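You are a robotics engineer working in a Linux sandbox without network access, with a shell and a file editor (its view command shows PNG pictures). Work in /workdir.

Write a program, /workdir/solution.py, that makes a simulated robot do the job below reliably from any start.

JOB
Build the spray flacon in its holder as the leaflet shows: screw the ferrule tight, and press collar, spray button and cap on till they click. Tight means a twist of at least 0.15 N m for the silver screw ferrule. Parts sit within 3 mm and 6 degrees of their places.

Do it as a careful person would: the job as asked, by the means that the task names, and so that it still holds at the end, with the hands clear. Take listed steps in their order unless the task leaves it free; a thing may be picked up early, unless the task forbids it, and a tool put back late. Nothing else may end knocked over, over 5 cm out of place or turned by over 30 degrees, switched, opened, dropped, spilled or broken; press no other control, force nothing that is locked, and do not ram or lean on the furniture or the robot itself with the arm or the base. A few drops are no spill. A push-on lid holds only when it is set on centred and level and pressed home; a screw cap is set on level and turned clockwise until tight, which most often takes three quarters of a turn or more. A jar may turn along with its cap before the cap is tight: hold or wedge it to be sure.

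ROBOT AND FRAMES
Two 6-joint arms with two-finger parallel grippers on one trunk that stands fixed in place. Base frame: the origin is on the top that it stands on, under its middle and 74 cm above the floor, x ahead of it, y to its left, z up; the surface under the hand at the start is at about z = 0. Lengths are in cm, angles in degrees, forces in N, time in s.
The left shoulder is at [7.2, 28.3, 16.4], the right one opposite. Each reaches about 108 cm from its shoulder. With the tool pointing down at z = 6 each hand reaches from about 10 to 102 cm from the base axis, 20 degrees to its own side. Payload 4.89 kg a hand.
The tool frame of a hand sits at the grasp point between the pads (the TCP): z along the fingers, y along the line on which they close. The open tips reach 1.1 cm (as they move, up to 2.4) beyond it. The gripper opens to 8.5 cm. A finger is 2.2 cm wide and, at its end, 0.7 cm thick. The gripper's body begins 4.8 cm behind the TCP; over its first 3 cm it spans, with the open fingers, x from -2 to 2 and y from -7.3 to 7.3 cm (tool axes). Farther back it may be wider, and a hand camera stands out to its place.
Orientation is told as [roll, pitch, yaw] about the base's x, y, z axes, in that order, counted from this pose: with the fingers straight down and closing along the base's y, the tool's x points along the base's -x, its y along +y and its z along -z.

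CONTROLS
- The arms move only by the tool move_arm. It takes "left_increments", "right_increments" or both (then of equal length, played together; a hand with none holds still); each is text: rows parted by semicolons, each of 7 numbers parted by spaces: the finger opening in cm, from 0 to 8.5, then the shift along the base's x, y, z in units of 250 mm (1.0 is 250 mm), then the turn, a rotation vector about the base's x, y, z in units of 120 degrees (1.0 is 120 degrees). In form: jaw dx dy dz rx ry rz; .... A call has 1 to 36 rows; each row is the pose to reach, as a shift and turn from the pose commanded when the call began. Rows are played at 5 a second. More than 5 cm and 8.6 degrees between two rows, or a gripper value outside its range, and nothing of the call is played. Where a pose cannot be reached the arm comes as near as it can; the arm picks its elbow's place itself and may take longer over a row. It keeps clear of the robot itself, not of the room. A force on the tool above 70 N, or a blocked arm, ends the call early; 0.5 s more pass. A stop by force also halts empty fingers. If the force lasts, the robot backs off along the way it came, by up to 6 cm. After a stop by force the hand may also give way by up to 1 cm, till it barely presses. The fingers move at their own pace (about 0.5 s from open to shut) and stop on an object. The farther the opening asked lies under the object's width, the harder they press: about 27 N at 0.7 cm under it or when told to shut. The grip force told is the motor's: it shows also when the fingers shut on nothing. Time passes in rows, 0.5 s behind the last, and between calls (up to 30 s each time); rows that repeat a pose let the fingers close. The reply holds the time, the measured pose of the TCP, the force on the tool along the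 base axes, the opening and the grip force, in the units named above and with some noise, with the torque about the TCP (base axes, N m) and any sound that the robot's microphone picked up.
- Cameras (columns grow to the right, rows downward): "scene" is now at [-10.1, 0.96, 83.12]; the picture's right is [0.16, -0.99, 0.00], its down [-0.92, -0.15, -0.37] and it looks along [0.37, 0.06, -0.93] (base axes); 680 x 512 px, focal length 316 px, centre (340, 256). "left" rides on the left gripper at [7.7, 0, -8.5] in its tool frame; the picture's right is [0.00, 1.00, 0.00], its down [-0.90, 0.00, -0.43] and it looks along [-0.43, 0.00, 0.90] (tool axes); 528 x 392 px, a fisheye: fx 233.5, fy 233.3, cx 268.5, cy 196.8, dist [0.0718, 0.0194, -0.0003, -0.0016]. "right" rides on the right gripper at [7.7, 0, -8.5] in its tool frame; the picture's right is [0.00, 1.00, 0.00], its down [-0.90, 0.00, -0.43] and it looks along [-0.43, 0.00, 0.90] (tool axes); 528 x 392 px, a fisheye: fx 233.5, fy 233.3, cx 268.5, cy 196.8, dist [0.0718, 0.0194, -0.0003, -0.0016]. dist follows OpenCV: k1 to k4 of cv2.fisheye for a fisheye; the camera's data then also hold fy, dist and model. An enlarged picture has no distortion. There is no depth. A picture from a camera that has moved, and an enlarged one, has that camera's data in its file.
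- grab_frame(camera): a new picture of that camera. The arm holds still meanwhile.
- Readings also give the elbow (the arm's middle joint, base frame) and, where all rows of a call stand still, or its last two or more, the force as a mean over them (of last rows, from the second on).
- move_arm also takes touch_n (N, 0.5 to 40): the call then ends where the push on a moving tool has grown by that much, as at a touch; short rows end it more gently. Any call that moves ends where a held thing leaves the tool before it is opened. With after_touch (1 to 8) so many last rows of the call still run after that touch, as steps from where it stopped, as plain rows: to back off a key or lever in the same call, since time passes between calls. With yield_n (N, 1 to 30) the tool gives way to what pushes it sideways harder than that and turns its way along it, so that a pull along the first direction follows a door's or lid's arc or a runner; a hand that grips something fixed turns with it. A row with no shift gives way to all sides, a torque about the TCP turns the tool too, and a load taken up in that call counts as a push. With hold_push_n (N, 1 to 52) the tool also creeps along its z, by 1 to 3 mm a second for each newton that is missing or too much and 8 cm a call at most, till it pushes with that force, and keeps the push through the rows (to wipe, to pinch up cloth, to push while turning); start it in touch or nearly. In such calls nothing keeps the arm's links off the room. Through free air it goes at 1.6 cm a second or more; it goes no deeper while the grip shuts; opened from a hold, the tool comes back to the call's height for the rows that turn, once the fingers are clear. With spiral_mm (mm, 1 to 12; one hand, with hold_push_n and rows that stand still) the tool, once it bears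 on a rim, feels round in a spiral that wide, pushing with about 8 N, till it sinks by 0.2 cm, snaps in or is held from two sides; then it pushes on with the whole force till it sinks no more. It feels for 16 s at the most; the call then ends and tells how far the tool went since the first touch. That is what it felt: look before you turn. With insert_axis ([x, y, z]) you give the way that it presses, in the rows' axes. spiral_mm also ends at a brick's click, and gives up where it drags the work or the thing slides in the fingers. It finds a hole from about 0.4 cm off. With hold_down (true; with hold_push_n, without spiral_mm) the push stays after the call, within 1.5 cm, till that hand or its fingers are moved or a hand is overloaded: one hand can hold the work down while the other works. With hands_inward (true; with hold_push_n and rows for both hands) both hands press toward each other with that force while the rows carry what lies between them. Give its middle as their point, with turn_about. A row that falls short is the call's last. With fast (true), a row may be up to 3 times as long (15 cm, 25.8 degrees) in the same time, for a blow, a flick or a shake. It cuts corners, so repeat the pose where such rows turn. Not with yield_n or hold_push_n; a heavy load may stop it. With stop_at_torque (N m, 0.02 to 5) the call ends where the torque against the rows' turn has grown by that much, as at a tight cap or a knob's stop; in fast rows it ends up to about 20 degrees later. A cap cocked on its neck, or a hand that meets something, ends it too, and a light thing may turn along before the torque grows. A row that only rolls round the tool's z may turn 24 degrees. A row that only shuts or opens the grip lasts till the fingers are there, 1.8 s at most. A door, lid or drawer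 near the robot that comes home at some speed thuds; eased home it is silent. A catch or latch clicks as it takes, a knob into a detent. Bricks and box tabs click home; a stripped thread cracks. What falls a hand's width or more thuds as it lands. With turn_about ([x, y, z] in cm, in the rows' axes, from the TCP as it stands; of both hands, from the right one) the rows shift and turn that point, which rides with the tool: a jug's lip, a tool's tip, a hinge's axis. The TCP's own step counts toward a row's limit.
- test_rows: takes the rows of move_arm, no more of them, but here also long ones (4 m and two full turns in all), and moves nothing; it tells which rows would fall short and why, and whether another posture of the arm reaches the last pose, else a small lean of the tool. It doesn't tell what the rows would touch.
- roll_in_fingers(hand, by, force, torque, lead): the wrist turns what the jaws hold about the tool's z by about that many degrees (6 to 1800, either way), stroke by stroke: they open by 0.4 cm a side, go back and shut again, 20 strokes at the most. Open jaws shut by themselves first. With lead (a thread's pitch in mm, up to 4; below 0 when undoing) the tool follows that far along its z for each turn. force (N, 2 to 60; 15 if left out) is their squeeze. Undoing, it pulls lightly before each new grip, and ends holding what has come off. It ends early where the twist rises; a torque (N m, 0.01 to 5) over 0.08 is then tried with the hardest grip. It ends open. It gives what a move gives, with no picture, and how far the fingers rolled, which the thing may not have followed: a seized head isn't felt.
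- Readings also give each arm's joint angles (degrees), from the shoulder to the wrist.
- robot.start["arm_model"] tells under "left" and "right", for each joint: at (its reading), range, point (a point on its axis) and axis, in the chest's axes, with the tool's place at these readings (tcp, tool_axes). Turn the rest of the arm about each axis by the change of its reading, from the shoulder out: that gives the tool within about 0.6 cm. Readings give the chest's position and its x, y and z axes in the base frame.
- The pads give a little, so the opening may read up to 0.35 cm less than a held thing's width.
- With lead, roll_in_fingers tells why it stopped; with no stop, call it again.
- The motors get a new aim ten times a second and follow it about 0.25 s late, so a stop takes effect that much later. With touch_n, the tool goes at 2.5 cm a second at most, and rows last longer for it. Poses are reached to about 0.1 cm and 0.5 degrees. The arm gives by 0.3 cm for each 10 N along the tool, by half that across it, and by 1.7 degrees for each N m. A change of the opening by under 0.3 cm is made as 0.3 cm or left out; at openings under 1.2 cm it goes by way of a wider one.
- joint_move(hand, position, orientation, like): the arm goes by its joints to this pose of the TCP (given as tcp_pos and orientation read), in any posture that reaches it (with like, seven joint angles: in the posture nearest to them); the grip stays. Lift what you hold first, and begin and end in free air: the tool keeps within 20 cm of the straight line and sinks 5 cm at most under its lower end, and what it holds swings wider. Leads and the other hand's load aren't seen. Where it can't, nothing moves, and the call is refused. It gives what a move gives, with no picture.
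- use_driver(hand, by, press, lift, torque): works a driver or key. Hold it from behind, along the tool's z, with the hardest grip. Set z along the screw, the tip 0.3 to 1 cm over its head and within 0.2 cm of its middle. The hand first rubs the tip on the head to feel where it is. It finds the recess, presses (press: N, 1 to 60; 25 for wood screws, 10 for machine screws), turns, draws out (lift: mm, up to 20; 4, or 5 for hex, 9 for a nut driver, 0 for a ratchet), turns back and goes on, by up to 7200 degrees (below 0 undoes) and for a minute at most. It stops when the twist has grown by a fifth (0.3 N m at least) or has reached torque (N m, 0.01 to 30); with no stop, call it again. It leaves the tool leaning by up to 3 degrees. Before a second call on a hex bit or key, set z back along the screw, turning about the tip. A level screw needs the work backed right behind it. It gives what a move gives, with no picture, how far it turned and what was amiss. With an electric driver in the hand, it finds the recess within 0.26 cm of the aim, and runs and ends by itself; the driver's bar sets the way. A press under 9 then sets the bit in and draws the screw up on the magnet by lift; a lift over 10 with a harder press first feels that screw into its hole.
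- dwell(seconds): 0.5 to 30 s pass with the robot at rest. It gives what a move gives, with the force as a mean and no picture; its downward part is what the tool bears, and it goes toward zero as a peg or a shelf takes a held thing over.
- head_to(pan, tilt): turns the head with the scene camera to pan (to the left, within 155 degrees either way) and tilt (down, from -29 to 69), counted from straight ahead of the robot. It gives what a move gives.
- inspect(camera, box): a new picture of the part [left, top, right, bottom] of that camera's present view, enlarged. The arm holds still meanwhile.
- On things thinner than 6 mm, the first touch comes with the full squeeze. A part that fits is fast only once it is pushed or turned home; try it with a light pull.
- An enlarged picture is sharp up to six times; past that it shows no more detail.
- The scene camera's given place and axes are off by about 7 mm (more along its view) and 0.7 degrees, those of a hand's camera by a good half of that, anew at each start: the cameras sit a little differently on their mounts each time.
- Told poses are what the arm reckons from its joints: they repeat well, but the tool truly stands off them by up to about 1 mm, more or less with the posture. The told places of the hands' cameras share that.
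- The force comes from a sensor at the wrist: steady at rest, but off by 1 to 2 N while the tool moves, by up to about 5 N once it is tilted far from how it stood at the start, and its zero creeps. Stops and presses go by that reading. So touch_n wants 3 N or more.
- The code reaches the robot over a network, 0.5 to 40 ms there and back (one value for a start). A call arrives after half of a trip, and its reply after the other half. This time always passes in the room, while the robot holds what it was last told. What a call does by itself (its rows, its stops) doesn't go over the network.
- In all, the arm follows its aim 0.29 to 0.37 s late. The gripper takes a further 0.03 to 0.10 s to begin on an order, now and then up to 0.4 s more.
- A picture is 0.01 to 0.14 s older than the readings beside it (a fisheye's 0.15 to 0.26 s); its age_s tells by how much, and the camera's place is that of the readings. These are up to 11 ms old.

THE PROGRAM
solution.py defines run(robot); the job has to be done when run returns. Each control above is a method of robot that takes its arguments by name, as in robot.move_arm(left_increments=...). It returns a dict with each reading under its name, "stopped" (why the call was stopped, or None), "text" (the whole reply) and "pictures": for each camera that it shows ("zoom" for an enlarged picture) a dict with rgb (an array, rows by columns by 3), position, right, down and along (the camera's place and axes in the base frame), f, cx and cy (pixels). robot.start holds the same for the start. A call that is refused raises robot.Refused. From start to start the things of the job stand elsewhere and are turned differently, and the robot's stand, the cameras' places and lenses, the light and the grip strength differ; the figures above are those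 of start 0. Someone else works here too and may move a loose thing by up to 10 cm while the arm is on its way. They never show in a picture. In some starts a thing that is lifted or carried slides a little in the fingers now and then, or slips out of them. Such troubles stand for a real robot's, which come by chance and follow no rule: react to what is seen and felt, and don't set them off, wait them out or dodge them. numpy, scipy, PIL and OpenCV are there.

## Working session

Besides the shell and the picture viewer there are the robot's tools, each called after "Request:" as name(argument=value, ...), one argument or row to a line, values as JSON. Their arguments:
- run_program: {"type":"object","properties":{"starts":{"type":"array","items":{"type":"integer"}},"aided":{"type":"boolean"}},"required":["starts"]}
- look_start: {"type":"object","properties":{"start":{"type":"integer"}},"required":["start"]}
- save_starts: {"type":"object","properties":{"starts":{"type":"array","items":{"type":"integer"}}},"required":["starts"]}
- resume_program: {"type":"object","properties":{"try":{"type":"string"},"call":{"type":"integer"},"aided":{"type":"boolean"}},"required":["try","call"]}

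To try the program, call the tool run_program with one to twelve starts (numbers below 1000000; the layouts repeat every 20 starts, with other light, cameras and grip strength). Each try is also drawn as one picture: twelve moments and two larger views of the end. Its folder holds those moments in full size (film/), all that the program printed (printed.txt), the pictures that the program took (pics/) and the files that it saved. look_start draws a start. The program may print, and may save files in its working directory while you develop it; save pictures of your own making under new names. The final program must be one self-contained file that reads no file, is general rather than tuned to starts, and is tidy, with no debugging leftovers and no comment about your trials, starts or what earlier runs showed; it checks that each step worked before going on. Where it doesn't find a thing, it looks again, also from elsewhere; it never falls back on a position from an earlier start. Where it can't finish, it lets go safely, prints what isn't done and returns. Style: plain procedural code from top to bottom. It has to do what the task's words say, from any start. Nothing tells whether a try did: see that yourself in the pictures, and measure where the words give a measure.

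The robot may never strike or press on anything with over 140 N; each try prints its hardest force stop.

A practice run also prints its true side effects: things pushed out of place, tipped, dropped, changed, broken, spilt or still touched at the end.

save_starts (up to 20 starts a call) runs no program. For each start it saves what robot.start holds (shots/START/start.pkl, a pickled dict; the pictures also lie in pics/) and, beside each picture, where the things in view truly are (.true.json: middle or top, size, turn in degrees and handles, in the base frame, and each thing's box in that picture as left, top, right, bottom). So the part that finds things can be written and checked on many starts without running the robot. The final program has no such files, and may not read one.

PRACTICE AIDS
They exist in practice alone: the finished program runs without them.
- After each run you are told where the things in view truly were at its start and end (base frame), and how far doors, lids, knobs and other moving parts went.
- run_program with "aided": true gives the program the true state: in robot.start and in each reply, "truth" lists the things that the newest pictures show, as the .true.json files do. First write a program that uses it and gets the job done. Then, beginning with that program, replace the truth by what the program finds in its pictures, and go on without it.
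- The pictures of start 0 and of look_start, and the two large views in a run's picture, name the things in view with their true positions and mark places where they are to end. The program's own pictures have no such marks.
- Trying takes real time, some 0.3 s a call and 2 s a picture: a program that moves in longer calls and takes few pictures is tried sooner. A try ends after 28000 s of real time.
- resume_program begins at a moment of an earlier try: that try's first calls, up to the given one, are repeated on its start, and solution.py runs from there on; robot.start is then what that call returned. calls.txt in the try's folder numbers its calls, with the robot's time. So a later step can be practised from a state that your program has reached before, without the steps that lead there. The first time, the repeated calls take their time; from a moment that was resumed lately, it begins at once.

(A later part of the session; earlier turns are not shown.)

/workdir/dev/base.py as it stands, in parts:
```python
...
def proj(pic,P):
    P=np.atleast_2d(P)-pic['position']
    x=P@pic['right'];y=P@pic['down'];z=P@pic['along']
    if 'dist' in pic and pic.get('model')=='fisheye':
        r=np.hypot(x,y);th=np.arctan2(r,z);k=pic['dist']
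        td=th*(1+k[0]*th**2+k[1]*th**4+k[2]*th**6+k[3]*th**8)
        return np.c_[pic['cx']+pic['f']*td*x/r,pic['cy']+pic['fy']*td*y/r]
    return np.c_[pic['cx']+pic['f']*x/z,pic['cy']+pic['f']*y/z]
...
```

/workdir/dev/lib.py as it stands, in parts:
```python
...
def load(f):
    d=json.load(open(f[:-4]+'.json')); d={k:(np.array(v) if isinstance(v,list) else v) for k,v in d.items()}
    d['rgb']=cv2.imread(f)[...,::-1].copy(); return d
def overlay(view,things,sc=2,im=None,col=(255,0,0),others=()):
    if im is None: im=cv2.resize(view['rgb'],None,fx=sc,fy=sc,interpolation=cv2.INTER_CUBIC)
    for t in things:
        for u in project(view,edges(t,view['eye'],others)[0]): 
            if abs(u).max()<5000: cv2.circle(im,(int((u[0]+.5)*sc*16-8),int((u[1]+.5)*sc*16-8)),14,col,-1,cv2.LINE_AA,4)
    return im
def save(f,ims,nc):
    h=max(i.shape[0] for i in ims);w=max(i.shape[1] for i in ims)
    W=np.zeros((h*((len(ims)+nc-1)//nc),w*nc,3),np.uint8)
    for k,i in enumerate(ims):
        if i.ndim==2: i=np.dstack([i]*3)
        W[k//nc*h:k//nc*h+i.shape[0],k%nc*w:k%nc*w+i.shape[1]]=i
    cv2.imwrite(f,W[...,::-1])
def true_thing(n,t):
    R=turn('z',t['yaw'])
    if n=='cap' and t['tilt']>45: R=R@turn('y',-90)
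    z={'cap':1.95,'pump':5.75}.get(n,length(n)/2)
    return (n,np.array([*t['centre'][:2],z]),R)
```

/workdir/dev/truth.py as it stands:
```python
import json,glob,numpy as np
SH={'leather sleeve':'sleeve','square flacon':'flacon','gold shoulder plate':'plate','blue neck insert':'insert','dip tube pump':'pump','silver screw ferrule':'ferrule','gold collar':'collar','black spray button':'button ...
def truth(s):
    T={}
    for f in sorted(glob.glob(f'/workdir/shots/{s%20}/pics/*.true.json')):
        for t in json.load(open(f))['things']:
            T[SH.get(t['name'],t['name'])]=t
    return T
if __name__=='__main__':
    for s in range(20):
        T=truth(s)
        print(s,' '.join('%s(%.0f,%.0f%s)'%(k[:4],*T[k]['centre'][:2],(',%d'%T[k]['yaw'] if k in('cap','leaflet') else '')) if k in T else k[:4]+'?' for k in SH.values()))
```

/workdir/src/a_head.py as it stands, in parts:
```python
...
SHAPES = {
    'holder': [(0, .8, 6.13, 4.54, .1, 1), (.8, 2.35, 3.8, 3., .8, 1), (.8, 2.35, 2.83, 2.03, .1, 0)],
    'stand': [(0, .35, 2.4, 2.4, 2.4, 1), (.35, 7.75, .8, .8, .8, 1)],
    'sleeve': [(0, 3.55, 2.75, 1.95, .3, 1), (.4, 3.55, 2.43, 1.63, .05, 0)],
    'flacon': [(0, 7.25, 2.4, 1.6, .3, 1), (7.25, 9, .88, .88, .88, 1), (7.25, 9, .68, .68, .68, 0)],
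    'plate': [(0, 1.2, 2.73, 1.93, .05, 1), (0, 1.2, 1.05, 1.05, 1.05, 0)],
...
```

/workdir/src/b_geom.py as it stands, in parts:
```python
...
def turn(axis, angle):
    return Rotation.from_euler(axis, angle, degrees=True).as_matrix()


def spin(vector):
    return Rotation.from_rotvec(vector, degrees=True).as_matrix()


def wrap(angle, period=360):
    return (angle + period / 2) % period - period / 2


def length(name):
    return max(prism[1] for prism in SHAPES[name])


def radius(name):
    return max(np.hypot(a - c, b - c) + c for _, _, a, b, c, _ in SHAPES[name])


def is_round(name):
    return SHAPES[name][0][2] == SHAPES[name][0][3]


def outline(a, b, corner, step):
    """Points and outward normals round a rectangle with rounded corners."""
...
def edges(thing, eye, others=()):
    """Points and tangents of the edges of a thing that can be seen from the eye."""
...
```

```bash
cd /workdir && cat > src/c_vision.py <<'E'


# ---------------------------------------------------------------- pictures

def make_view(picture, hand, mount):
    """An enlarged picture with what is derived from it; mount corrects the told camera place."""
    view = {'rgb': picture['rgb'], 'hand': hand, 'f': picture['f'], 'bend': {},
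            'centre': np.array([picture['cx'], picture['cy']]) - .5,
            'told': (np.array(picture['position'], float),
                     np.c_[picture['right'], picture['down'], picture['along']])}
    view['root'] = np.sqrt(picture['rgb'].astype(np.float32) + 10)
    return remount(view, mount)


def remount(view, mount):
    position, axes = view['told']
    view['eye'], view['axes'] = position + axes @ mount[:3], axes @ spin(mount[3:])
    return view


def project(view, points):
    local = (points - view['eye']) @ view['axes']
    return view['centre'] + view['f'] * local[..., :2] / np.maximum(local[..., 2:], .1)


def scale(view, point):
    """Pixels to the centimetre at a point."""
    return view['f'] / max((point - view['eye']) @ view['axes'][:, 2], 1)


def in_picture(view, pixels, margin=0):
    size = np.array(view['rgb'].shape[1::-1])
    return np.all((pixels >= margin) & (pixels <= size - 1 - margin), axis=-1)


def lookup(view, image, pixels):
    """The image's values at the pixels, zero outside the picture."""
    valid = in_picture(view, pixels)
    index = np.where(valid[..., None], np.rint(pixels), 0).astype(int)
    return image[index[..., 1], index[..., 0]] * valid


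def normals(view, points, tangents):
    along = project(view, points + .01 * tangents) - project(view, points)
    along /= np.linalg.norm(along, axis=1)[:, None] + 1e-9
    return np.c_[along[:, 1], -along[:, 0]]


def bend_map(view, blur):
    """Edge direction as a complex number of twice its angle, with a length near 1 on clear edges."""
    blur = max(.8, round(blur * 2) / 2)
    if blur not in view['bend']:
        soft = cv2.GaussianBlur(view['root'], (0, 0), blur)
        g = (cv2.Sobel(soft, cv2.CV_32F, 1, 0) + 1j * cv2.Sobel(soft, cv2.CV_32F, 0, 1)) * blur / 8
        view['bend'][blur] = (g * g).sum(2) / ((abs(g) ** 2).sum(2) + .15 ** 2)
    return view['bend'][blur]


def search(view, thing, reach, yaws=(0,), others=()):
    """Slides and turns a thing over the table to where its edges fit the picture best."""
    name, middle, rotation = thing
    step = max(reach / 7, .7 / scale(view, middle))
    field = bend_map(view, .6 * step * scale(view, middle))
    grid = np.arange(-reach, reach + 1e-6, step)
    shifts = np.stack(np.meshgrid(grid, grid), -1).reshape(-1, 2)
    shifts -= shifts.mean(0)
    best = -1, thing
    for yaw in yaws:
        turned = turn('z', yaw) @ rotation
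        points, tangents = edges((name, middle, turned), view['eye'], others)
        if len(points) < 8:
            continue
        pixels = project(view, points)
        slopes = np.stack([project(view, points + d) - pixels for d in np.eye(3)[:2]])
        direction = (normals(view, points, tangents) @ [1, -1j]) ** 2
        scores = (lookup(view, field, pixels + np.tensordot(shifts, slopes, 1)) * direction).real.mean(1)
        if scores.max() > best[0]:
            best = scores.max(), (name, middle + [*shifts[scores.argmax()], 0], turned)
    return best


def edge_marks(view, points, tangents, reach):
    """For each model point the nearest strong edge across it: pixel, normal and weight."""
    pixels, across = project(view, points), normals(view, points, tangents)
    if 'soft' not in view:
        view['soft'] = cv2.GaussianBlur(view['root'], (0, 0), .8)
    s = np.arange(-reach - 1, reach + 1.01, .25)
    profile = 0
    for side in (-1.5, 0, 1.5):
        q = pixels[:, None] + s[:, None] * across[:, None] + side * across[:, None, ::-1] * [1, -1]
        q = q.astype(np.float32)
        profile = profile + cv2.remap(view['soft'], q[..., 0], q[..., 1], cv2.INTER_LINEAR,
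                                      borderMode=cv2.BORDER_REPLICATE) / 3
    slope = np.linalg.norm(profile[:, 8:] - profile[:, :-8], axis=2) / 2
    s = s[4:-4]
    peaks = slope * ((slope >= np.roll(slope, 1, 1)) & (slope >= np.roll(slope, -1, 1)))
    peaks[:, [0, -1]] = 0
    k = (peaks * np.exp(-(s / reach) ** 2)).argmax(1)
    strength = peaks[np.arange(len(k)), k] * in_picture(view, pixels, 3)
    return pixels + s[k, None] * across, across, strength ** 2 / (strength ** 2 + .15 ** 2)


def shifted(thing, change):
    name, middle, rotation = thing
    return name, middle + change[:3], spin(change[3:]) @ rotation


def misfit(view, points, marks):
    pixels, across, weight = marks
    return ((project(view, points) - pixels) * across).sum(1) * weight


def refine(view, thing, freedom, others=(), reach=.15):
    """Fits a thing to the picture's edges; each row of freedom is a shift and turn it may make."""
    freedom = np.array(freedom, float)
    pixels_per_cm = scale(view, thing[1])
    for part in (1, .6, .35):
        points, tangents = edges(thing, view['eye'], others)
        if len(points) < 8:
            return 0, thing
        span = max(1.5, reach * part * pixels_per_cm)
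        marks = edge_marks(view, points, tangents, span)

        def residuals(amounts):
            change = amounts @ freedom
            moved = (points - thing[1]) @ spin(change[3:]).T + thing[1] + change[:3]
            return np.r_[misfit(view, moved, marks), amounts]

        fit = least_squares(residuals, np.zeros(len(freedom)), loss='cauchy', f_scale=span / 3,
                            diff_step=1e-3, max_nfev=15)
        thing = shifted(thing, fit.x @ freedom)
    return edge_score(view, thing, others), thing


def edge_score(view, thing, others=()):
    points, tangents = edges(thing, view['eye'], others)
    if len(points) < 8:
        return 0
    field = bend_map(view, .025 * scale(view, thing[1]))
    direction = (normals(view, points, tangents) @ [1, -1j]) ** 2
    return float((lookup(view, field, project(view, points)) * direction).real.mean())
E
cat > dev/t1.py <<'E'
from lib import *
ims=[];ST={}
for s in (21,22,23,25,28,29,31,33,35,38):
    T=truth(s)
    for k in ('004','006','010','012'):
        v=make_view(load(f'runs/013_start{s}/pics/{k}_zoom.png'),'l',np.zeros(6))
        lg=np.log(cv2.GaussianBlur(v['rgb'].astype(np.float32),(0,0),1.2)+12)
        a=lg[...,0]-lg[...,1];b=lg[...,2]-lg[...,1];L=lg[...,1]
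        H,ea,eb=np.histogram2d(a.ravel(),b.ravel(),bins=100,range=[[-1,1],[-1,1]]); i,j=np.unravel_index(cv2.GaussianBlur(H,(0,0),1).argmax(),H.shape)
        a0,b0=ea[i]+.01,eb[j]+.01
        m=np.hypot(a-a0,b-b0)<.05; a0,b0=np.median(a[m]),np.median(b[m]); L0=np.median(L[m])
        if k in('004','006'): print(s,k,'table %.2f %.2f %.2f'%(a0,b0,L0),'spread',np.percentile(a[np.hypot(a-a0,b-b0)<.1]-a0,[2,98]),np.percentile(b[np.hypot(a-a0,b-b0)<.1]-b0,[2,98]),np.percentile(L[m]-L0,[1,99]))
        for n in SHAPES:
            if n not in T: continue
            t=true_thing(n,T[n]); px=project(v,edges(t,v['eye'])[0])
            if not in_picture(v,px,15).all() or px[:,1].max()>470: continue
            sc,t2=search(v,t,1.2)
            sc2,t2=refine(v,t2,np.diag([1,1,0,0,0,20])[[0,1,5]])
            hull=cv2.convexHull(project(v,edges(t2,v['eye'])[0]).astype(np.float32)); M=np.zeros(L.shape,np.uint8); cv2.fillConvexPoly(M,np.rint(hull).astype(int),1); M=cv2.erode(M,np.ones((3,3)))>0
            if M.sum()==0: continue
            ST.setdefault(n,[]).append(np.r_[sc,sc2,np.percentile(a[M]-a0,[20,50,80]),np.percentile(b[M]-b0,[20,50,80]),np.percentile(L[M]-L0,[20,50,80]),(t2[1]-t[1])[:2]])
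for n,x in ST.items():
    x=np.array(x); print(n,len(x)); print(np.percentile(x,[0,10,50,90,100],axis=0).round(2))
E
python dev/t1.py
```

```text
21 004 table -0.10 -0.12 5.24 spread [-0.021  0.075] [-0.022  0.048] [-0.528  0.136]
21 006 table -0.14 -0.12 5.07 spread [-0.019  0.067] [-0.022  0.044] [-0.532  0.186]
22 004 table -0.16 -0.06 5.07 spread [-0.017  0.078] [-0.048  0.043] [-0.61   0.196]
22 006 table -0.14 -0.08 5.08 spread [-0.017  0.068] [-0.021  0.049] [-0.593  0.194]
23 004 table -0.09 -0.13 5.25 spread [-0.029  0.069] [-0.022  0.056] [-0.674  0.15 ]
23 006 table -0.07 -0.16 5.12 spread [-0.023  0.068] [-0.021  0.033] [-0.505  0.195]
25 004 table -0.08 -0.15 5.15 spread [-0.015  0.076] [-0.025  0.044] [-0.546  0.15 ]
25 006 table -0.10 -0.11 4.99 spread [-0.017  0.069] [-0.026  0.044] [-0.487  0.164]
28 004 table -0.07 -0.10 4.95 spread [-0.015  0.067] [-0.046  0.041] [-0.639  0.174]
28 006 table -0.10 -0.10 5.08 spread [-0.025  0.049] [-0.055  0.023] [-0.461  0.178]
29 004 table -0.08 -0.14 4.96 spread [-0.02   0.076] [-0.017  0.052] [-0.573  0.124]
29 006 table -0.14 -0.10 5.01 spread [-0.014  0.064] [-0.015  0.046] [-0.54   0.187]
31 004 table -0.07 -0.16 5.14 spread [-0.019  0.076] [-0.024  0.046] [-0.588  0.122]
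31 006 table -0.09 -0.16 5.07 spread [-0.016  0.063] [-0.022  0.047] [-0.528  0.156]
33 004 table -0.12 -0.11 5.03 spread [-0.021  0.08 ] [-0.028  0.043] [-0.501  0.137]
33 006 table -0.13 -0.12 5.06 spread [-0.02   0.068] [-0.023  0.044] [-0.492  0.158]
35 004 table -0.16 -0.09 5.22 spread [-0.021  0.078] [-0.028  0.043] [-0.462  0.135]
35 006 table -0.18 -0.09 5.21 spread [-0.023  0.067] [-0.016  0.045] [-0.478  0.17 ]
38 004 table -0.11 -0.10 5.21 spread [-0.022  0.076] [-0.02   0.046] [-0.495  0.139]
38 006 table -0.11 -0.13 5.13 spread [-0.02   0.066] [-0.02   0.044] [-0.489  0.157]
flacon 18
[[ 0.39  0.34  0.04  0.09  0.13 -0.07 -0.05 -0.01 -0.35 -0.22 -0.07 -0.33 -0.39]
 [ 0.52  0.51  0.04  0.1   0.13 -0.06 -0.03  0.   -0.31 -0.19 -0.07 -0.19 -0.32]
 [ 0.59  0.59  0.06  0.11  0.14 -0.04 -0.02  0.01 -0.24 -0.14 -0.01 -0.07  0.15]
 [ 0.71  0.71  0.08  0.12  0.16 -0.03 -0.01  0.04 -0.16 -0.    0.08  0.31  1.  ]
 [ 0.74  0.77  0.09  0.13  0.18 -0.03  0.03  0.11 -0.09  0.05  0.36  0.89  1.18]]
plate 13
[[ 0.8   0.8   0.1   0.1   0.13 -0.53 -0.51 -0.39 -0.72 -0.45 -0.4  -0.6  -0.73]
 [ 0.82  0.82  0.12  0.16  0.19 -0.53 -0.51 -0.36 -0.58 -0.42 -0.35 -0.22 -0.63]
 [ 0.85  0.86  0.2   0.28  0.3  -0.5  -0.47 -0.31 -0.31 -0.21 -0.18  0.16  0.3 ]
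 [ 0.87  0.88  0.23  0.3   0.31 -0.36 -0.24 -0.07 -0.15  0.26  0.31  0.3   1.08]
 [ 0.89  0.89  0.24  0.3   0.31 -0.32 -0.12  0.11 -0.01  0.46  0.54  0.54  1.22]]
insert 18
[[ 0.69  0.72 -0.3  -0.28 -0.25  0.31  0.38  0.43 -1.01 -0.53 -0.38 -0.6  -0.81]
 [ 0.76  0.76 -0.3  -0.26 -0.23  0.33  0.4   0.43 -0.9  -0.39 -0.31 -0.41 -0.57]
 [ 0.86  0.85 -0.28 -0.23 -0.19  0.36  0.41  0.46 -0.83 -0.32 -0.24  0.06  0.01]
 [ 0.91  0.92 -0.24 -0.19 -0.15  0.4   0.45  0.47 -0.66 -0.28 -0.18  0.63  0.89]
 [ 0.92  0.93 -0.23 -0.16 -0.13  0.42  0.47  0.48 -0.63 -0.22 -0.14  1.04  1.27]]
collar 19
[[ 0.66  0.66  0.03  0.18  0.21 -0.63 -0.51 -0.39 -1.51 -0.83 -0.57 -0.84 -0.68]
 [ 0.68  0.67  0.05  0.18  0.22 -0.59 -0.47 -0.35 -1.22 -0.76 -0.53 -0.57 -0.52]
 [ 0.72  0.73  0.13  0.19  0.25 -0.5  -0.4  -0.25 -1.1  -0.66 -0.41  0.18  0.11]
 [ 0.82  0.81  0.15  0.22  0.27 -0.41 -0.32 -0.09 -0.96 -0.5  -0.09  0.54  0.63]
 [ 0.82  0.84  0.17  0.23  0.27 -0.4  -0.3  -0.05 -0.82 -0.46  0.    1.08  0.86]]
button 18
[[ 0.63  0.58 -0.01  0.03  0.1  -0.02  0.02  0.08 -1.23 -1.17 -1.04 -0.77 -0.79]
 [ 0.68  0.72 -0.    0.06  0.1  -0.    0.04  0.08 -1.2  -1.12 -0.9  -0.66 -0.58]
 [ 0.88  0.87  0.04  0.08  0.12  0.02  0.06  0.1  -1.06 -0.92 -0.73 -0.26  0.2 ]
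 [ 0.94  0.94  0.05  0.1   0.13  0.04  0.07  0.11 -0.68 -0.33 -0.09  0.24  0.64]
 [ 0.95  0.95  0.06  0.1   0.13  0.05  0.09  0.11 -0.5   0.03  0.28  0.54  1.  ]]
ferrule 20
[[ 0.65  0.67 -0.02  0.08  0.09 -0.02  0.04  0.07 -0.68 -0.36 -0.23 -0.67 -0.69]
 [ 0.75  0.77 -0.02  0.09  0.11 -0.01  0.06  0.07 -0.53 -0.21 -0.14 -0.42 -0.54]
 [ 0.82  0.82  0.    0.1   0.12  0.01  0.08  0.09 -0.39 -0.05  0.03 -0.1   0.1 ]
 [ 0.87  0.87  0.06  0.12  0.13  0.05  0.1   0.11 -0.28  0.24  0.42  0.25  0.54]
 [ 0.88  0.9   0.09  0.15  0.17  0.08  0.11  0.12 -0.13  0.3   0.49  0.3   0.68]]
cap 14
[[ 0.42  0.41  0.25  0.35  0.4  -0.21 -0.17 -0.11 -0.96 -0.79 -0.63 -0.65 -0.68]
 [ 0.52  0.43  0.27  0.37  0.43 -0.19 -0.14 -0.08 -0.93 -0.77 -0.61 -0.36 -0.64]
 [ 0.61  0.6   0.31  0.39  0.44 -0.16 -0.12 -0.05 -0.85 -0.65 -0.49 -0.05  0.01]
 [ 0.72  0.7   0.36  0.44  0.49 -0.15 -0.1  -0.04 -0.76 -0.6  -0.4   0.25  0.53]
 [ 0.77  0.74  0.39  0.46  0.51 -0.14 -0.09 -0.03 -0.74 -0.58 -0.39  0.4   0.7 ]]
sleeve 14
[[ 0.79  0.83  0.38  0.47  0.58  0.09  0.14  0.15 -1.91 -1.53 -1.12 -0.65 -0.82]
 [ 0.81  0.83  0.39  0.49  0.6   0.1   0.14  0.15 -1.76 -1.35 -1.05 -0.6  -0.72]
 [ 0.84  0.85  0.44  0.53  0.64  0.13  0.14  0.16 -1.63 -1.16 -0.92 -0.05 -0.04]
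 [ 0.87  0.87  0.49  0.56  0.68  0.14  0.15  0.17 -1.47 -1.06 -0.83  0.16  0.31]
 [ 0.87  0.88  0.51  0.61  0.7   0.14  0.16  0.18 -1.44 -1.03 -0.81  0.36  0.8 ]]
pump 15
[[ 0.21  0.15  0.03  0.08  0.1   0.02  0.05  0.06 -0.32 -0.02  0.04 -0.94 -1.32]
 [ 0.22  0.23  0.04  0.1   0.11  0.03  0.05  0.06 -0.28  0.03  0.18 -0.58 -0.66]
 [ 0.29  0.29  0.07  0.11  0.13  0.05  0.06  0.08 -0.12  0.18  0.31 -0.21 -0.06]
 [ 0.43  0.44  0.11  0.12  0.13  0.07  0.07  0.08  0.23  0.31  0.35  0.2   0.7 ]
 [ 0.46  0.46  0.12  0.13  0.14  0.07  0.1   0.11  0.29  0.38  0.47  0.84  1.18]]
```

```bash
cd /workdir && cat > dev/t2.py <<'E'
from lib import *
ims=[]
for s,k in ((21,'004'),(28,'010'),(35,'006'),(29,'004')):
    v=make_view(load(f'runs/013_start{s}/pics/{k}_zoom.png'),'l',np.zeros(6))
    lg=np.log(cv2.GaussianBlur(v['rgb'].astype(np.float32),(0,0),1.2)+1)
    a=lg[...,0]-lg[...,1];b=lg[...,2]-lg[...,1];L=lg[...,1]
    H,ea,eb=np.histogram2d(a.ravel(),b.ravel(),bins=100,range=[[-1,1],[-1,1]]); i,j=np.unravel_index(cv2.GaussianBlur(H,(0,0),1).argmax(),H.shape)
    a0,b0=ea[i]+.01,eb[j]+.01
    m=np.hypot(a-a0,b-b0)<.06
    for lo in np.arange(4.2,5.5,.2):
        mm=m&(L>lo)&(L<lo+.2)
        if mm.sum()>50: print(s,round(lo,1),mm.sum(),np.percentile(a[mm],[10,50,90]),np.percentile(b[mm],[10,50,90]))
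    ims+=[v['rgb'],np.clip(128+(a-a0)*700,0,255).astype(np.uint8),np.clip(128+(b-b0)*700,0,255).astype(np.uint8)]
save('pics/m.png',[cv2.resize(i,(450,450),interpolation=cv2.INTER_AREA) for i in ims],3)
E
python dev/t2.py
```

```text
21 4.2 844 [-0.093 -0.062 -0.054] [-0.13  -0.118 -0.111]
21 4.4 1428 [-0.116 -0.094 -0.058] [-0.149 -0.131 -0.111]
21 4.6 3360 [-0.121 -0.11  -0.082] [-0.156 -0.145 -0.128]
21 4.8 15474 [-0.127 -0.113 -0.093] [-0.156 -0.148 -0.133]
21 5.0 107996 [-0.119 -0.106 -0.094] [-0.152 -0.137 -0.128]
21 5.2 82722 [-0.105 -0.098 -0.092] [-0.132 -0.127 -0.121]
28 4.2 428 [-0.11  -0.1   -0.078] [-0.134 -0.129 -0.117]
28 4.4 1680 [-0.092 -0.079 -0.052] [-0.124 -0.112 -0.097]
28 4.6 18656 [-0.092 -0.083 -0.071] [-0.123 -0.116 -0.101]
28 4.8 114007 [-0.092 -0.083 -0.067] [-0.123 -0.107 -0.096]
28 5.0 43275 [-0.072 -0.058 -0.044] [-0.143 -0.12  -0.094]
28 5.2 179 [-0.047 -0.041 -0.038] [-0.139 -0.136 -0.132]
35 4.2 1431 [-0.186 -0.148 -0.138] [-0.09  -0.069 -0.059]
35 4.4 1198 [-0.213 -0.192 -0.161] [-0.121 -0.095 -0.078]
35 4.6 4270 [-0.215 -0.201 -0.167] [-0.115 -0.102 -0.076]
35 4.8 17688 [-0.217 -0.207 -0.188] [-0.115 -0.108 -0.093]
35 5.0 156460 [-0.204 -0.191 -0.18 ] [-0.103 -0.095 -0.089]
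35 5.2 56280 [-0.187 -0.181 -0.176] [-0.092 -0.087 -0.082]
29 4.2 4183 [-0.107 -0.097 -0.062] [-0.176 -0.165 -0.147]
29 4.4 14826 [-0.108 -0.1   -0.072] [-0.175 -0.165 -0.148]
29 4.6 51532 [-0.112 -0.105 -0.088] [-0.175 -0.168 -0.156]
29 4.8 111840 [-0.1   -0.086 -0.073] [-0.163 -0.15  -0.139]
29 5.0 8519 [-0.088 -0.082 -0.068] [-0.15  -0.144 -0.133]
```

View /workdir/pics/m.png

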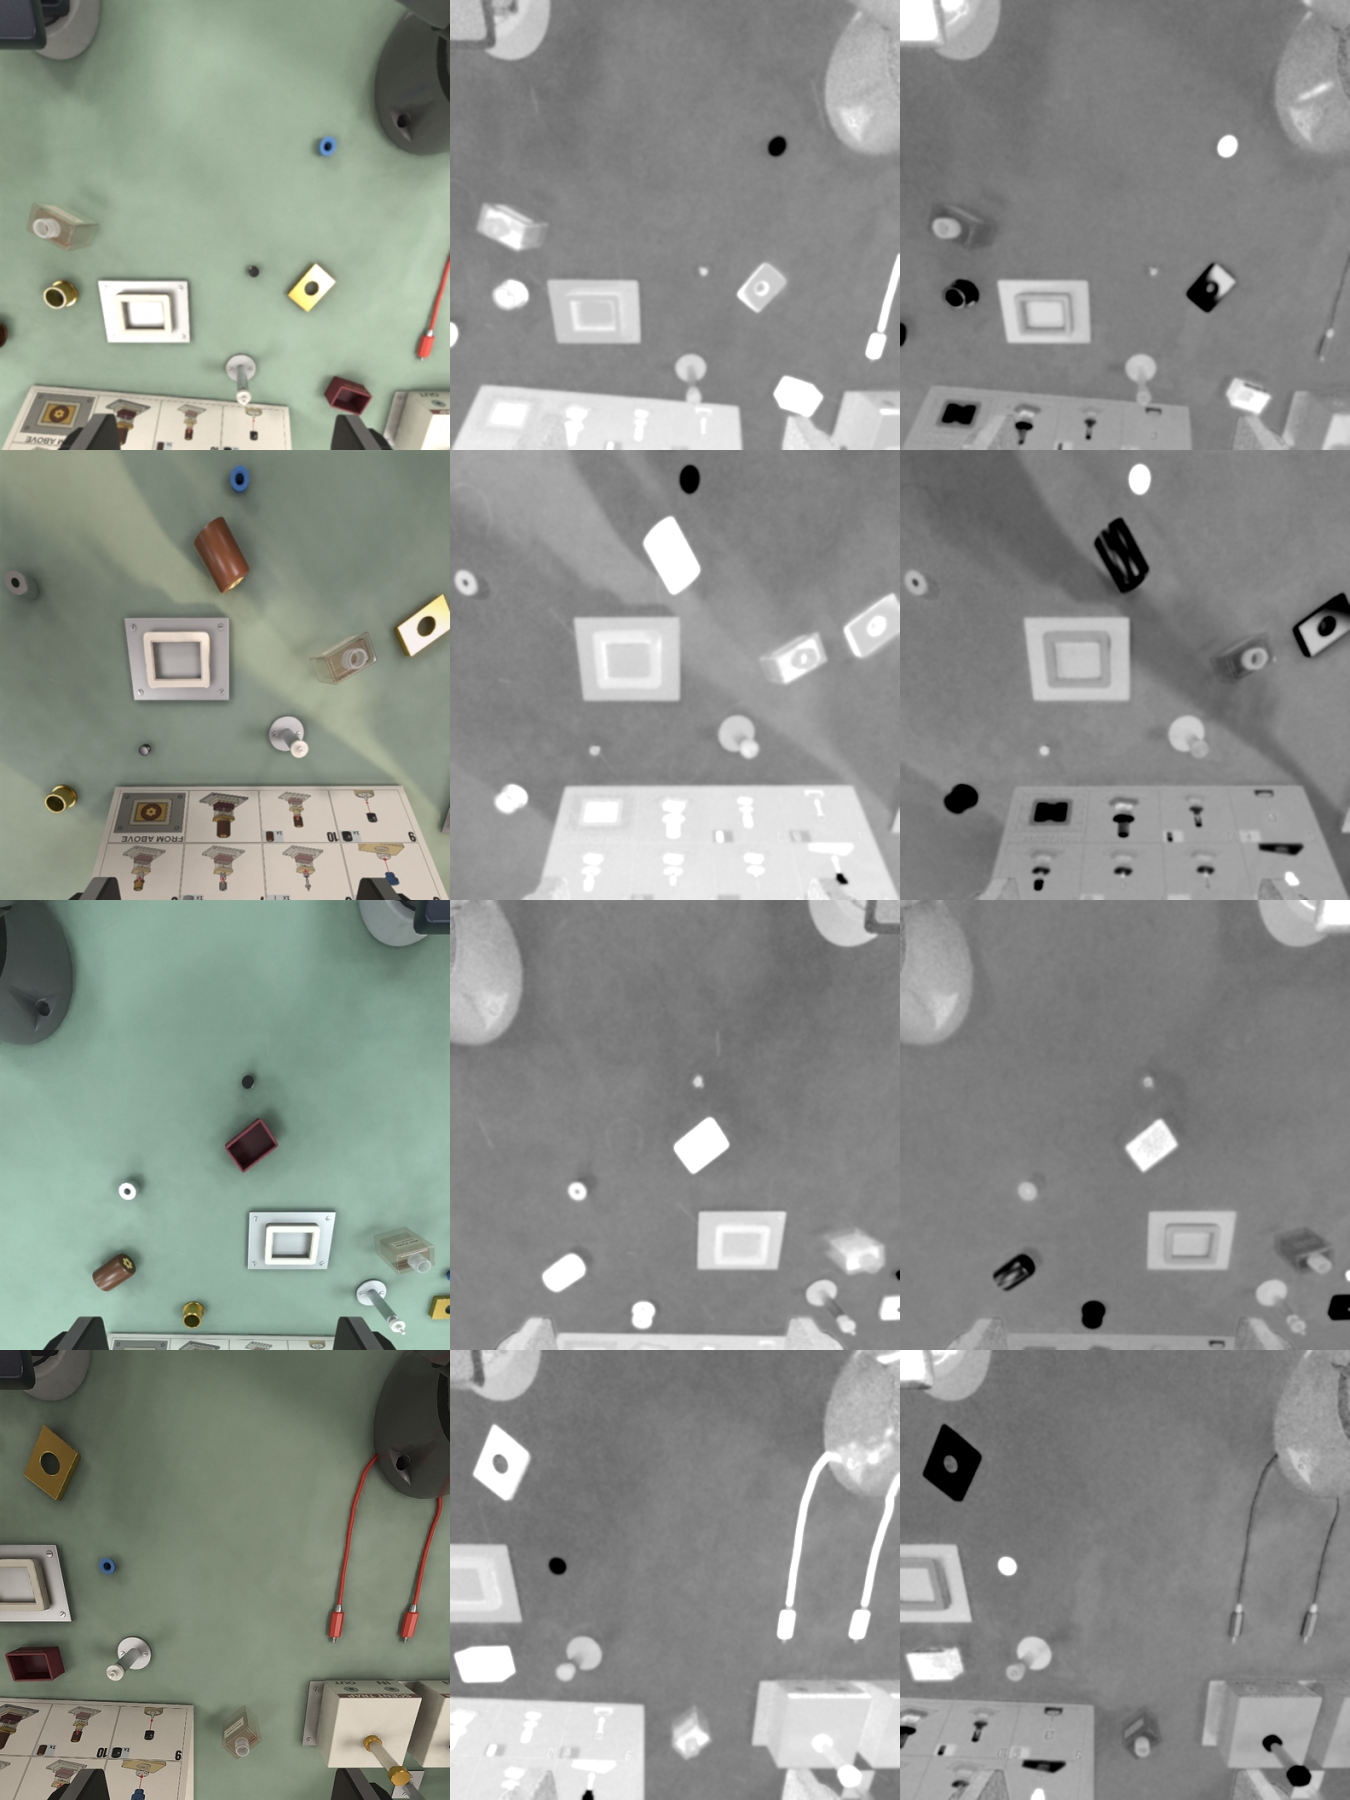

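```bash
cd /workdir && cat >> src/a_head.py <<'E'
# Colour ranges against the table's colour: (less green, warmer, brighter), as logarithms.
GREY = ((.055, .2), (-.1, .12), (-2.5, 2))
GOLD = ((-.6, .04), (.13, 2), (-3, 2))
COLOURS = {
    'holder': [GREY], 'stand': [GREY], 'pump': [GREY], 'ferrule': [GREY], 'button': [GREY],
    'sleeve': [((.22, 2), (.03, .6), (-4, .2))],
    'flacon': [((.022, .16), (-.03, .2), (-.8, 1))],
    'plate': [GOLD, ((0, .2), (-.1, .2), (.3, 2))],
    'collar': [GOLD],
    'insert': [((-.2, .4), (-2, -.14), (-3, 2))],
    'cap': [((.04, .26), (.15, .8), (-2.5, .3))],
}
E
cat > src/d_detect.py <<'E'


# ---------------------------------------------------------------- finding things

def tints(view):
    """Each pixel's colour against the table's, which is the commonest green in the picture."""
    if 'tints' not in view:
        red, green, blue = cv2.split(np.log(cv2.GaussianBlur(view['rgb'].astype(np.float32), (0, 0), 1.2) + 1))
        values = np.dstack([(red + blue) / 2 - green, (red - blue) / 2, green])
        sample = values[::3, ::3].reshape(-1, 3)
        sample = sample[(sample[:, 0] < -.06) & (abs(sample[:, 1]) < .2)]
        table = np.array([-.12, 0, 5])
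        for span in (1, .04, .025):
            near = sample[abs(sample[:, :2] - table[:2]).max(1) < span]
            if len(near) > 50:
                table = np.median(near, axis=0)
        view['tints'] = (values - table).astype(np.float32)
        less_green, warmer, brighter = cv2.split(view['tints'])
        view['table'] = (np.hypot(less_green / .045, warmer / .09) < 1) & (brighter > -1.1)
    return view['tints']


def coloured(view, name):
    values = tints(view)
    return np.any([cv2.inRange(values, *zip(*ranges)) for ranges in COLOURS[name]], axis=0)


def silhouette(view, things, grow=0.):
    """The pixels that the things cover, each grown by so many centimetres."""
    mask = np.zeros(view['rgb'].shape[:2], np.uint8)
    for name, middle, rotation in things:
        for low, high, a, b, corner, solid in SHAPES[name]:
            xy = outline(a + grow, b + grow, corner + grow, radius(name) / 3)[0]
            local = np.vstack([np.c_[xy, np.full(len(xy), z - length(name) / 2)] for z in (low - grow, high + grow)])
            pixels = project(view, local @ rotation.T + middle)
            if solid and abs(pixels).max() < 3000:
                cv2.fillConvexPoly(mask, cv2.convexHull(np.rint(pixels).astype(np.int32)), 1)
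    return mask > 0


def table_grid(step):
    x, y = np.meshgrid(np.arange(-10, 75, step), np.arange(-65, 65, step), indexing='ij')
    return np.dstack([x, y, 0 * x])


def quality(view, thing, covered):
    """How well edges, colour and the bare table round it agree with a thing: 0 to 1."""
    body = silhouette(view, [thing])
    around = silhouette(view, [thing], 1.) & ~silhouette(view, [thing], .35) & ~covered
    if (body & ~covered).sum() < max(20, .5 * body.sum()) or not around.any():
        return 0
    colour = coloured(view, thing[0])[body & ~covered].mean()
    return edge_score(view, thing) * min(1, colour / .5) * min(1, view['table'][around].mean() / .65)


def flat_freedom(thing):
    """Sliding on the table, and turning on it where that changes the look."""
    symmetric = is_round(thing[0]) and abs(thing[2][2, 2]) > .99
    return np.diag([1, 1, 0, 0, 0, 20])[[0, 1] if symmetric else [0, 1, 5]]


def detect(view, name, rest, others, count=3):
    """The likeliest places of a thing in a picture as (quality, thing); rest is its height and rotation."""
    height, rotation = rest
    covered = silhouette(view, others, .3)
    grid = table_grid(.25)
    pixels = project(view, grid + [0, 0, .3 if name in ('stand', 'holder') else height])
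    size = 4 * min(radius(name), 4)
    own = lookup(view, coloured(view, name) & ~covered, pixels).astype(np.float32)
    clutter = lookup(view, ~view['table'] & ~covered, pixels).astype(np.float32)
    response = cv2.GaussianBlur(own, (0, 0), size / 2) - cv2.GaussianBlur(clutter, (0, 0), 1.5 * size + 2)
    response *= in_picture(view, pixels, 4)
    upright = abs(rotation[2, 2]) > .99
    yaws = [0] if upright and is_round(name) else np.arange(0, 180 if upright else 360, 12)
    found = []
    for _ in range(count):
        peak = np.unravel_index(response.argmax(), response.shape)
        if response[peak] < .06:
            break
        response[np.linalg.norm(grid - grid[peak], axis=2) < radius(name) + .8] = 0
        thing = name, grid[peak] + [0, 0, height], rotation
        thing = search(view, thing, .5 * radius(name) + .4, yaws)[1]
        thing = search(view, thing, .35, np.arange(-8, 9, 4) if len(yaws) > 1 else [0])[1]
        thing = refine(view, thing, flat_freedom(thing))[1]
        found.append((quality(view, thing, covered), thing))
    return sorted(found, key=lambda item: -item[0])


def usual_rest(name):
    return (1.95, turn('y', -90)) if name == 'cap' else (length(name) / 2, np.eye(3))
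E
cat > dev/t3.py <<'E'
from lib import *
ST={}
for s in (21,22,23,25,28,29,31,33,35,38):
    T=truth(s); t0=time.time()
    V=[make_view(load(f'runs/013_start{s}/pics/{k}_zoom.png'),'l',np.zeros(6)) for k in ('004','006','010','012')]
    known=[]; line=''
    for n in ('holder','sleeve','cap','plate','collar','insert','stand','flacon','ferrule','button'):
        c=np.array(T['pump' if n in('stand','holder') else n]['centre'][:2])+([-9,-14] if n=='holder' else 0)
        D=[(q,t,i) for i,v in enumerate(V) for q,t in detect(v,n,usual_rest(n),known)]
        good=[d for d in D if np.linalg.norm(d[1][1][:2]-c)<1.8]; bad=[d for d in D if np.linalg.norm(d[1][1][:2]-c)>=1.8]
        g=max(good,key=lambda d:d[0],default=(0,)); b=max(bad,key=lambda d:d[0],default=(0,))
        ye=''
        if g[0] and n in('sleeve','cap','plate','flacon'):
            R=g[1][2]; ax=-R[:,2] if n=='cap' else R[:,0]; ye='y%d'%wrap(np.degrees(np.arctan2(ax[1],ax[0]))-T[n]['yaw'],360 if n=='cap' else 180)
        line+=' %s %.2f(%d)%s/%.2f'%(n[:3],g[0],sum(d[0]>.4 for d in good),ye,b[0])+('@%d,%d'%tuple(b[1][1][:2]) if b[0]>.45 else '')
        if g[0]:
            known.append(g[1])
            if n=='stand': known.append(('pump',np.r_[g[1][1][:2],5.75],np.eye(3)))
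    print(s,line,'%.1fs'%(time.time()-t0))
E
python dev/t3.py
```

```text
21  hol 0.90(4)/0.26 sle 0.85(2)y0/0.07 cap 0.63(3)y179/0.21 pla 0.88(2)y0/0.37 col 0.75(5)/0.08 ins 0.82(1)/0.00 sta 0.71(2)/0.22 fla 0.55(2)y-1/0.20 fer 0.83(2)/0.28 but 0.80(2)/0.33 11.0s
22  hol 0.88(4)/0.27 sle 0.82(3)y0/0.05 cap 0.70(4)y-1/0.23 pla 0.85(3)y0/0.32 col 0.82(3)/0.07 ins 0.92(2)/0.00 sta 0.77(3)/0.24 fla 0.66(2)y0/0.21 fer 0.87(2)/0.28 but 0.92(1)/0.26 11.3s
23  hol 0.77(3)/0.31 sle 0.85(2)y0/0.08 cap 0.65(2)y179/0.29 pla 0.76(1)y0/0.33 col 0.77(1)/0.08 ins 0.91(3)/0.00 sta 0.69(2)/0.29 fla 0.70(2)y0/0.18 fer 0.83(2)/0.20 but 0.84(2)/0.35 10.4s
25  hol 0.80(4)/0.24 sle 0.87(1)y0/0.07 cap 0.76(2)y2/0.00 pla 0.89(2)y0/0.35 col 0.84(3)/0.08 ins 0.89(2)/0.00 sta 0.81(2)/0.35 fla 0.59(4)y1/0.21 fer 0.87(2)/0.31 but 0.86(1)/0.31 9.8s
28  hol 0.92(3)/0.24 sle 0.84(1)y0/0.13 cap 0.70(3)y0/0.31 pla 0.87(2)y0/0.32 col 0.71(4)/0.07 ins 0.93(2)/0.00 sta 0.80(2)/0.30 fla 0.61(2)y-2/0.17 fer 0.89(4)/0.24 but 0.71(3)/0.18 12.0s
29  hol 0.93(3)/0.18 sle 0.90(3)y0/0.24 cap 0.49(1)y179/0.39 pla 0.86(2)y0/0.32 col 0.76(2)/0.12 ins 0.83(4)/0.00 sta 0.73(4)/0.23 fla 0.76(2)y0/0.25 fer 0.86(1)/0.27 but 0.95(2)/0.26 10.7s
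31  hol 0.79(4)/0.17 sle 0.86(5)y0/0.31 cap 0.67(2)y0/0.30 pla 0.82(2)y0/0.31 col 0.78(6)/0.00 ins 0.92(3)/0.00 sta 0.69(2)/0.35 fla 0.57(2)y1/0.18 fer 0.80(1)/0.24 but 0.75(3)/0.22 12.1s
33  hol 0.90(4)/0.22 sle 0.86(3)y0/0.43 cap 0.71(3)y-177/0.08 pla 0.87(2)y0/0.34 col 0.83(7)/0.14 ins 0.90(2)/0.14 sta 0.74(4)/0.36 fla 0.70(2)y0/0.26 fer 0.80(2)/0.26 but 0.83(2)/0.38 13.5s
35  hol 0.90(2)/0.79@37,-6 sle 0.88(4)y0/0.46@23,-13 cap 0.72(2)y-178/0.31 pla 0.86(3)y0/0.38 col 0.77(3)/0.32 ins 0.92(2)/0.15 sta 0.74(4)/0.16 fla 0.62(3)y0/0.21 fer 0.79(2)/0.27 but 0.93(1)/0.41 12.1s
38  hol 0.84(4)/0.14 sle 0.88(2)y0/0.05 cap 0.56(2)y179/0.06 pla 0.88(3)y0/0.36 col 0.73(6)/0.32 ins 0.74(2)/0.00 sta 0.72(3)/0.34 fla 0.71(2)y-1/0.16 fer 0.85(4)/0.19 but 0.78(3)/0.29 10.9s
```

```bash
cd /workdir && cat >> src/d_detect.py <<'E'


def fit_mount(views, thing, mount, others):
    """The camera's mounting error and the place of a fixed thing, from several pictures of it."""
    for reach in (.5, .3, .2, .12, .08, .06):
        marked = []
        for view in views:
            points, tangents = edges(thing, remount(view, mount)['eye'], others)
            marks = edge_marks(view, points, tangents, max(1.5, reach * scale(view, thing[1])))
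            marked.append((view, points - thing[1], marks))

        def residuals(x):
            rows = [misfit(remount(view, x[:6]), points @ turn('z', x[8]).T + thing[1] + [x[6], x[7], 0], marks)
                    for view, points, marks in marked]
            return np.concatenate(rows + [x[:6]])

        fit = least_squares(residuals, np.r_[mount, 0, 0, 0], loss='cauchy', f_scale=6 * reach, max_nfev=20)
        mount, thing = fit.x[:6], shifted(thing, np.r_[fit.x[6:8], 0, 0, 0, fit.x[8]])
    return np.mean([edge_score(remount(view, mount), thing, others) for view in views]), mount, thing
E
cat > dev/t4.py <<'E'
from lib import *
LL=pickle.load(open('runs/006_start0/log.pkl','rb'))
for h,L in (('right',LL[:7]),('left',LL[15:22])):
    for l in L: print(l[1][0],round(np.degrees(np.arctan2(-l[1][1][1,0],-l[1][1][0,0]))),round(l[3]['f']))
    for sub in (range(7),(0,1,2),(0,1,2,3),(1,2,4,5),(0,1,2,5,6),(1,2),(3,4,5,6)):
        V=[make_view(L[i][3],h,np.zeros(6)) for i in sub]; t0=time.time()
        sc,m,t=fit_mount(V,('holder',np.array([33.1,6.4,1.175]),turn('z',90)),np.zeros(6),[])
        print(h,sub,'%.2f'%sc,m,t[1],'%.2f'%np.degrees(np.arctan2(t[2][1,0],t[2][0,0])),'%.1fs'%(time.time()-t0))
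        if len(sub)==7: ims=[overlay(v,[t],1) for v in V]
save('pics/m.png',ims[:6],3)
E
python dev/t4.py
```

```text
[33.15  6.24 18.01] 0 807
[31.14  1.3  14.  ] 0 712
[31.16 11.26 14.04] 0 712
[33.18  6.28 12.03] 0 629
[33.16  6.3  13.98] 90 688
[33.17  6.31 13.96] -90 688
[39.15  6.26 14.05] 0 581
right range(0, 7) 0.80 [ 0.131  0.011 -0.793 -0.065  0.506 -0.416] [33.07   6.333  1.175] 89.91 0.7s
right (0, 1, 2) 0.81 [-0.007  0.059 -0.76  -0.057  0.537 -0.423] [33.116  6.211  1.175] 89.92 0.2s
right (0, 1, 2, 3) 0.80 [-0.011  0.054 -0.759 -0.057  0.543 -0.425] [33.111  6.21   1.175] 89.92 0.3s
right (1, 2, 4, 5) 0.81 [ 0.136  0.017 -0.796 -0.05   0.496 -0.42 ] [33.069  6.332  1.175] 89.93 0.5s
right (0, 1, 2, 5, 6) 0.82 [ 0.122  0.007 -0.796 -0.071  0.519 -0.411] [33.067  6.33   1.175] 89.90 0.6s
right (1, 2) 0.81 [-0.001  0.065 -0.77  -0.034  0.54  -0.426] [33.111  6.218  1.175] 89.94 0.3s
right (3, 4, 5, 6) 0.80 [ 0.212  0.032 -0.795 -0.01   0.299 -0.29 ] [33.072  6.335  1.175] 89.72 0.5s
[33.13  6.25 18.05] 0 813
[31.17  1.29 14.  ] 0 708
[31.11 11.28 14.01] 0 706
[33.13  6.23 12.01] 0 630
[33.19  6.25 14.03] 90 692
[33.19  6.24 14.  ] -90 687
[39.12  6.3  14.01] 0 583
left range(0, 7) 0.83 [ 0.109 -0.173  0.04  -0.266 -0.187  0.04 ] [32.937  6.459  1.175] 89.88 0.8s
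left (0, 1, 2) 0.82 [ 0.003 -0.056  0.121 -0.317 -0.237  0.054] [33.092  6.331  1.175] 89.86 0.4s
left (0, 1, 2, 3) 0.81 [ 0.013 -0.035  0.122 -0.29  -0.164  0.06 ] [33.102  6.376  1.175] 89.89 0.5s
left (1, 2, 4, 5) 0.83 [ 0.149 -0.159  0.046 -0.236 -0.262  0.07 ] [32.942  6.457  1.175] 89.84 0.5s
left (0, 1, 2, 5, 6) 0.83 [ 0.108 -0.182  0.037 -0.269 -0.181  0.04 ] [32.929  6.462  1.175] 89.87 0.5s
left (1, 2) 0.81 [ 0.002 -0.05   0.117 -0.27  -0.175  0.07 ] [33.079  6.352  1.175] 89.87 0.2s
left (3, 4, 5, 6) 0.84 [ 0.066 -0.15   0.027 -0.217 -0.052 -0.056] [32.938  6.459  1.175] 90.03 0.3s
```

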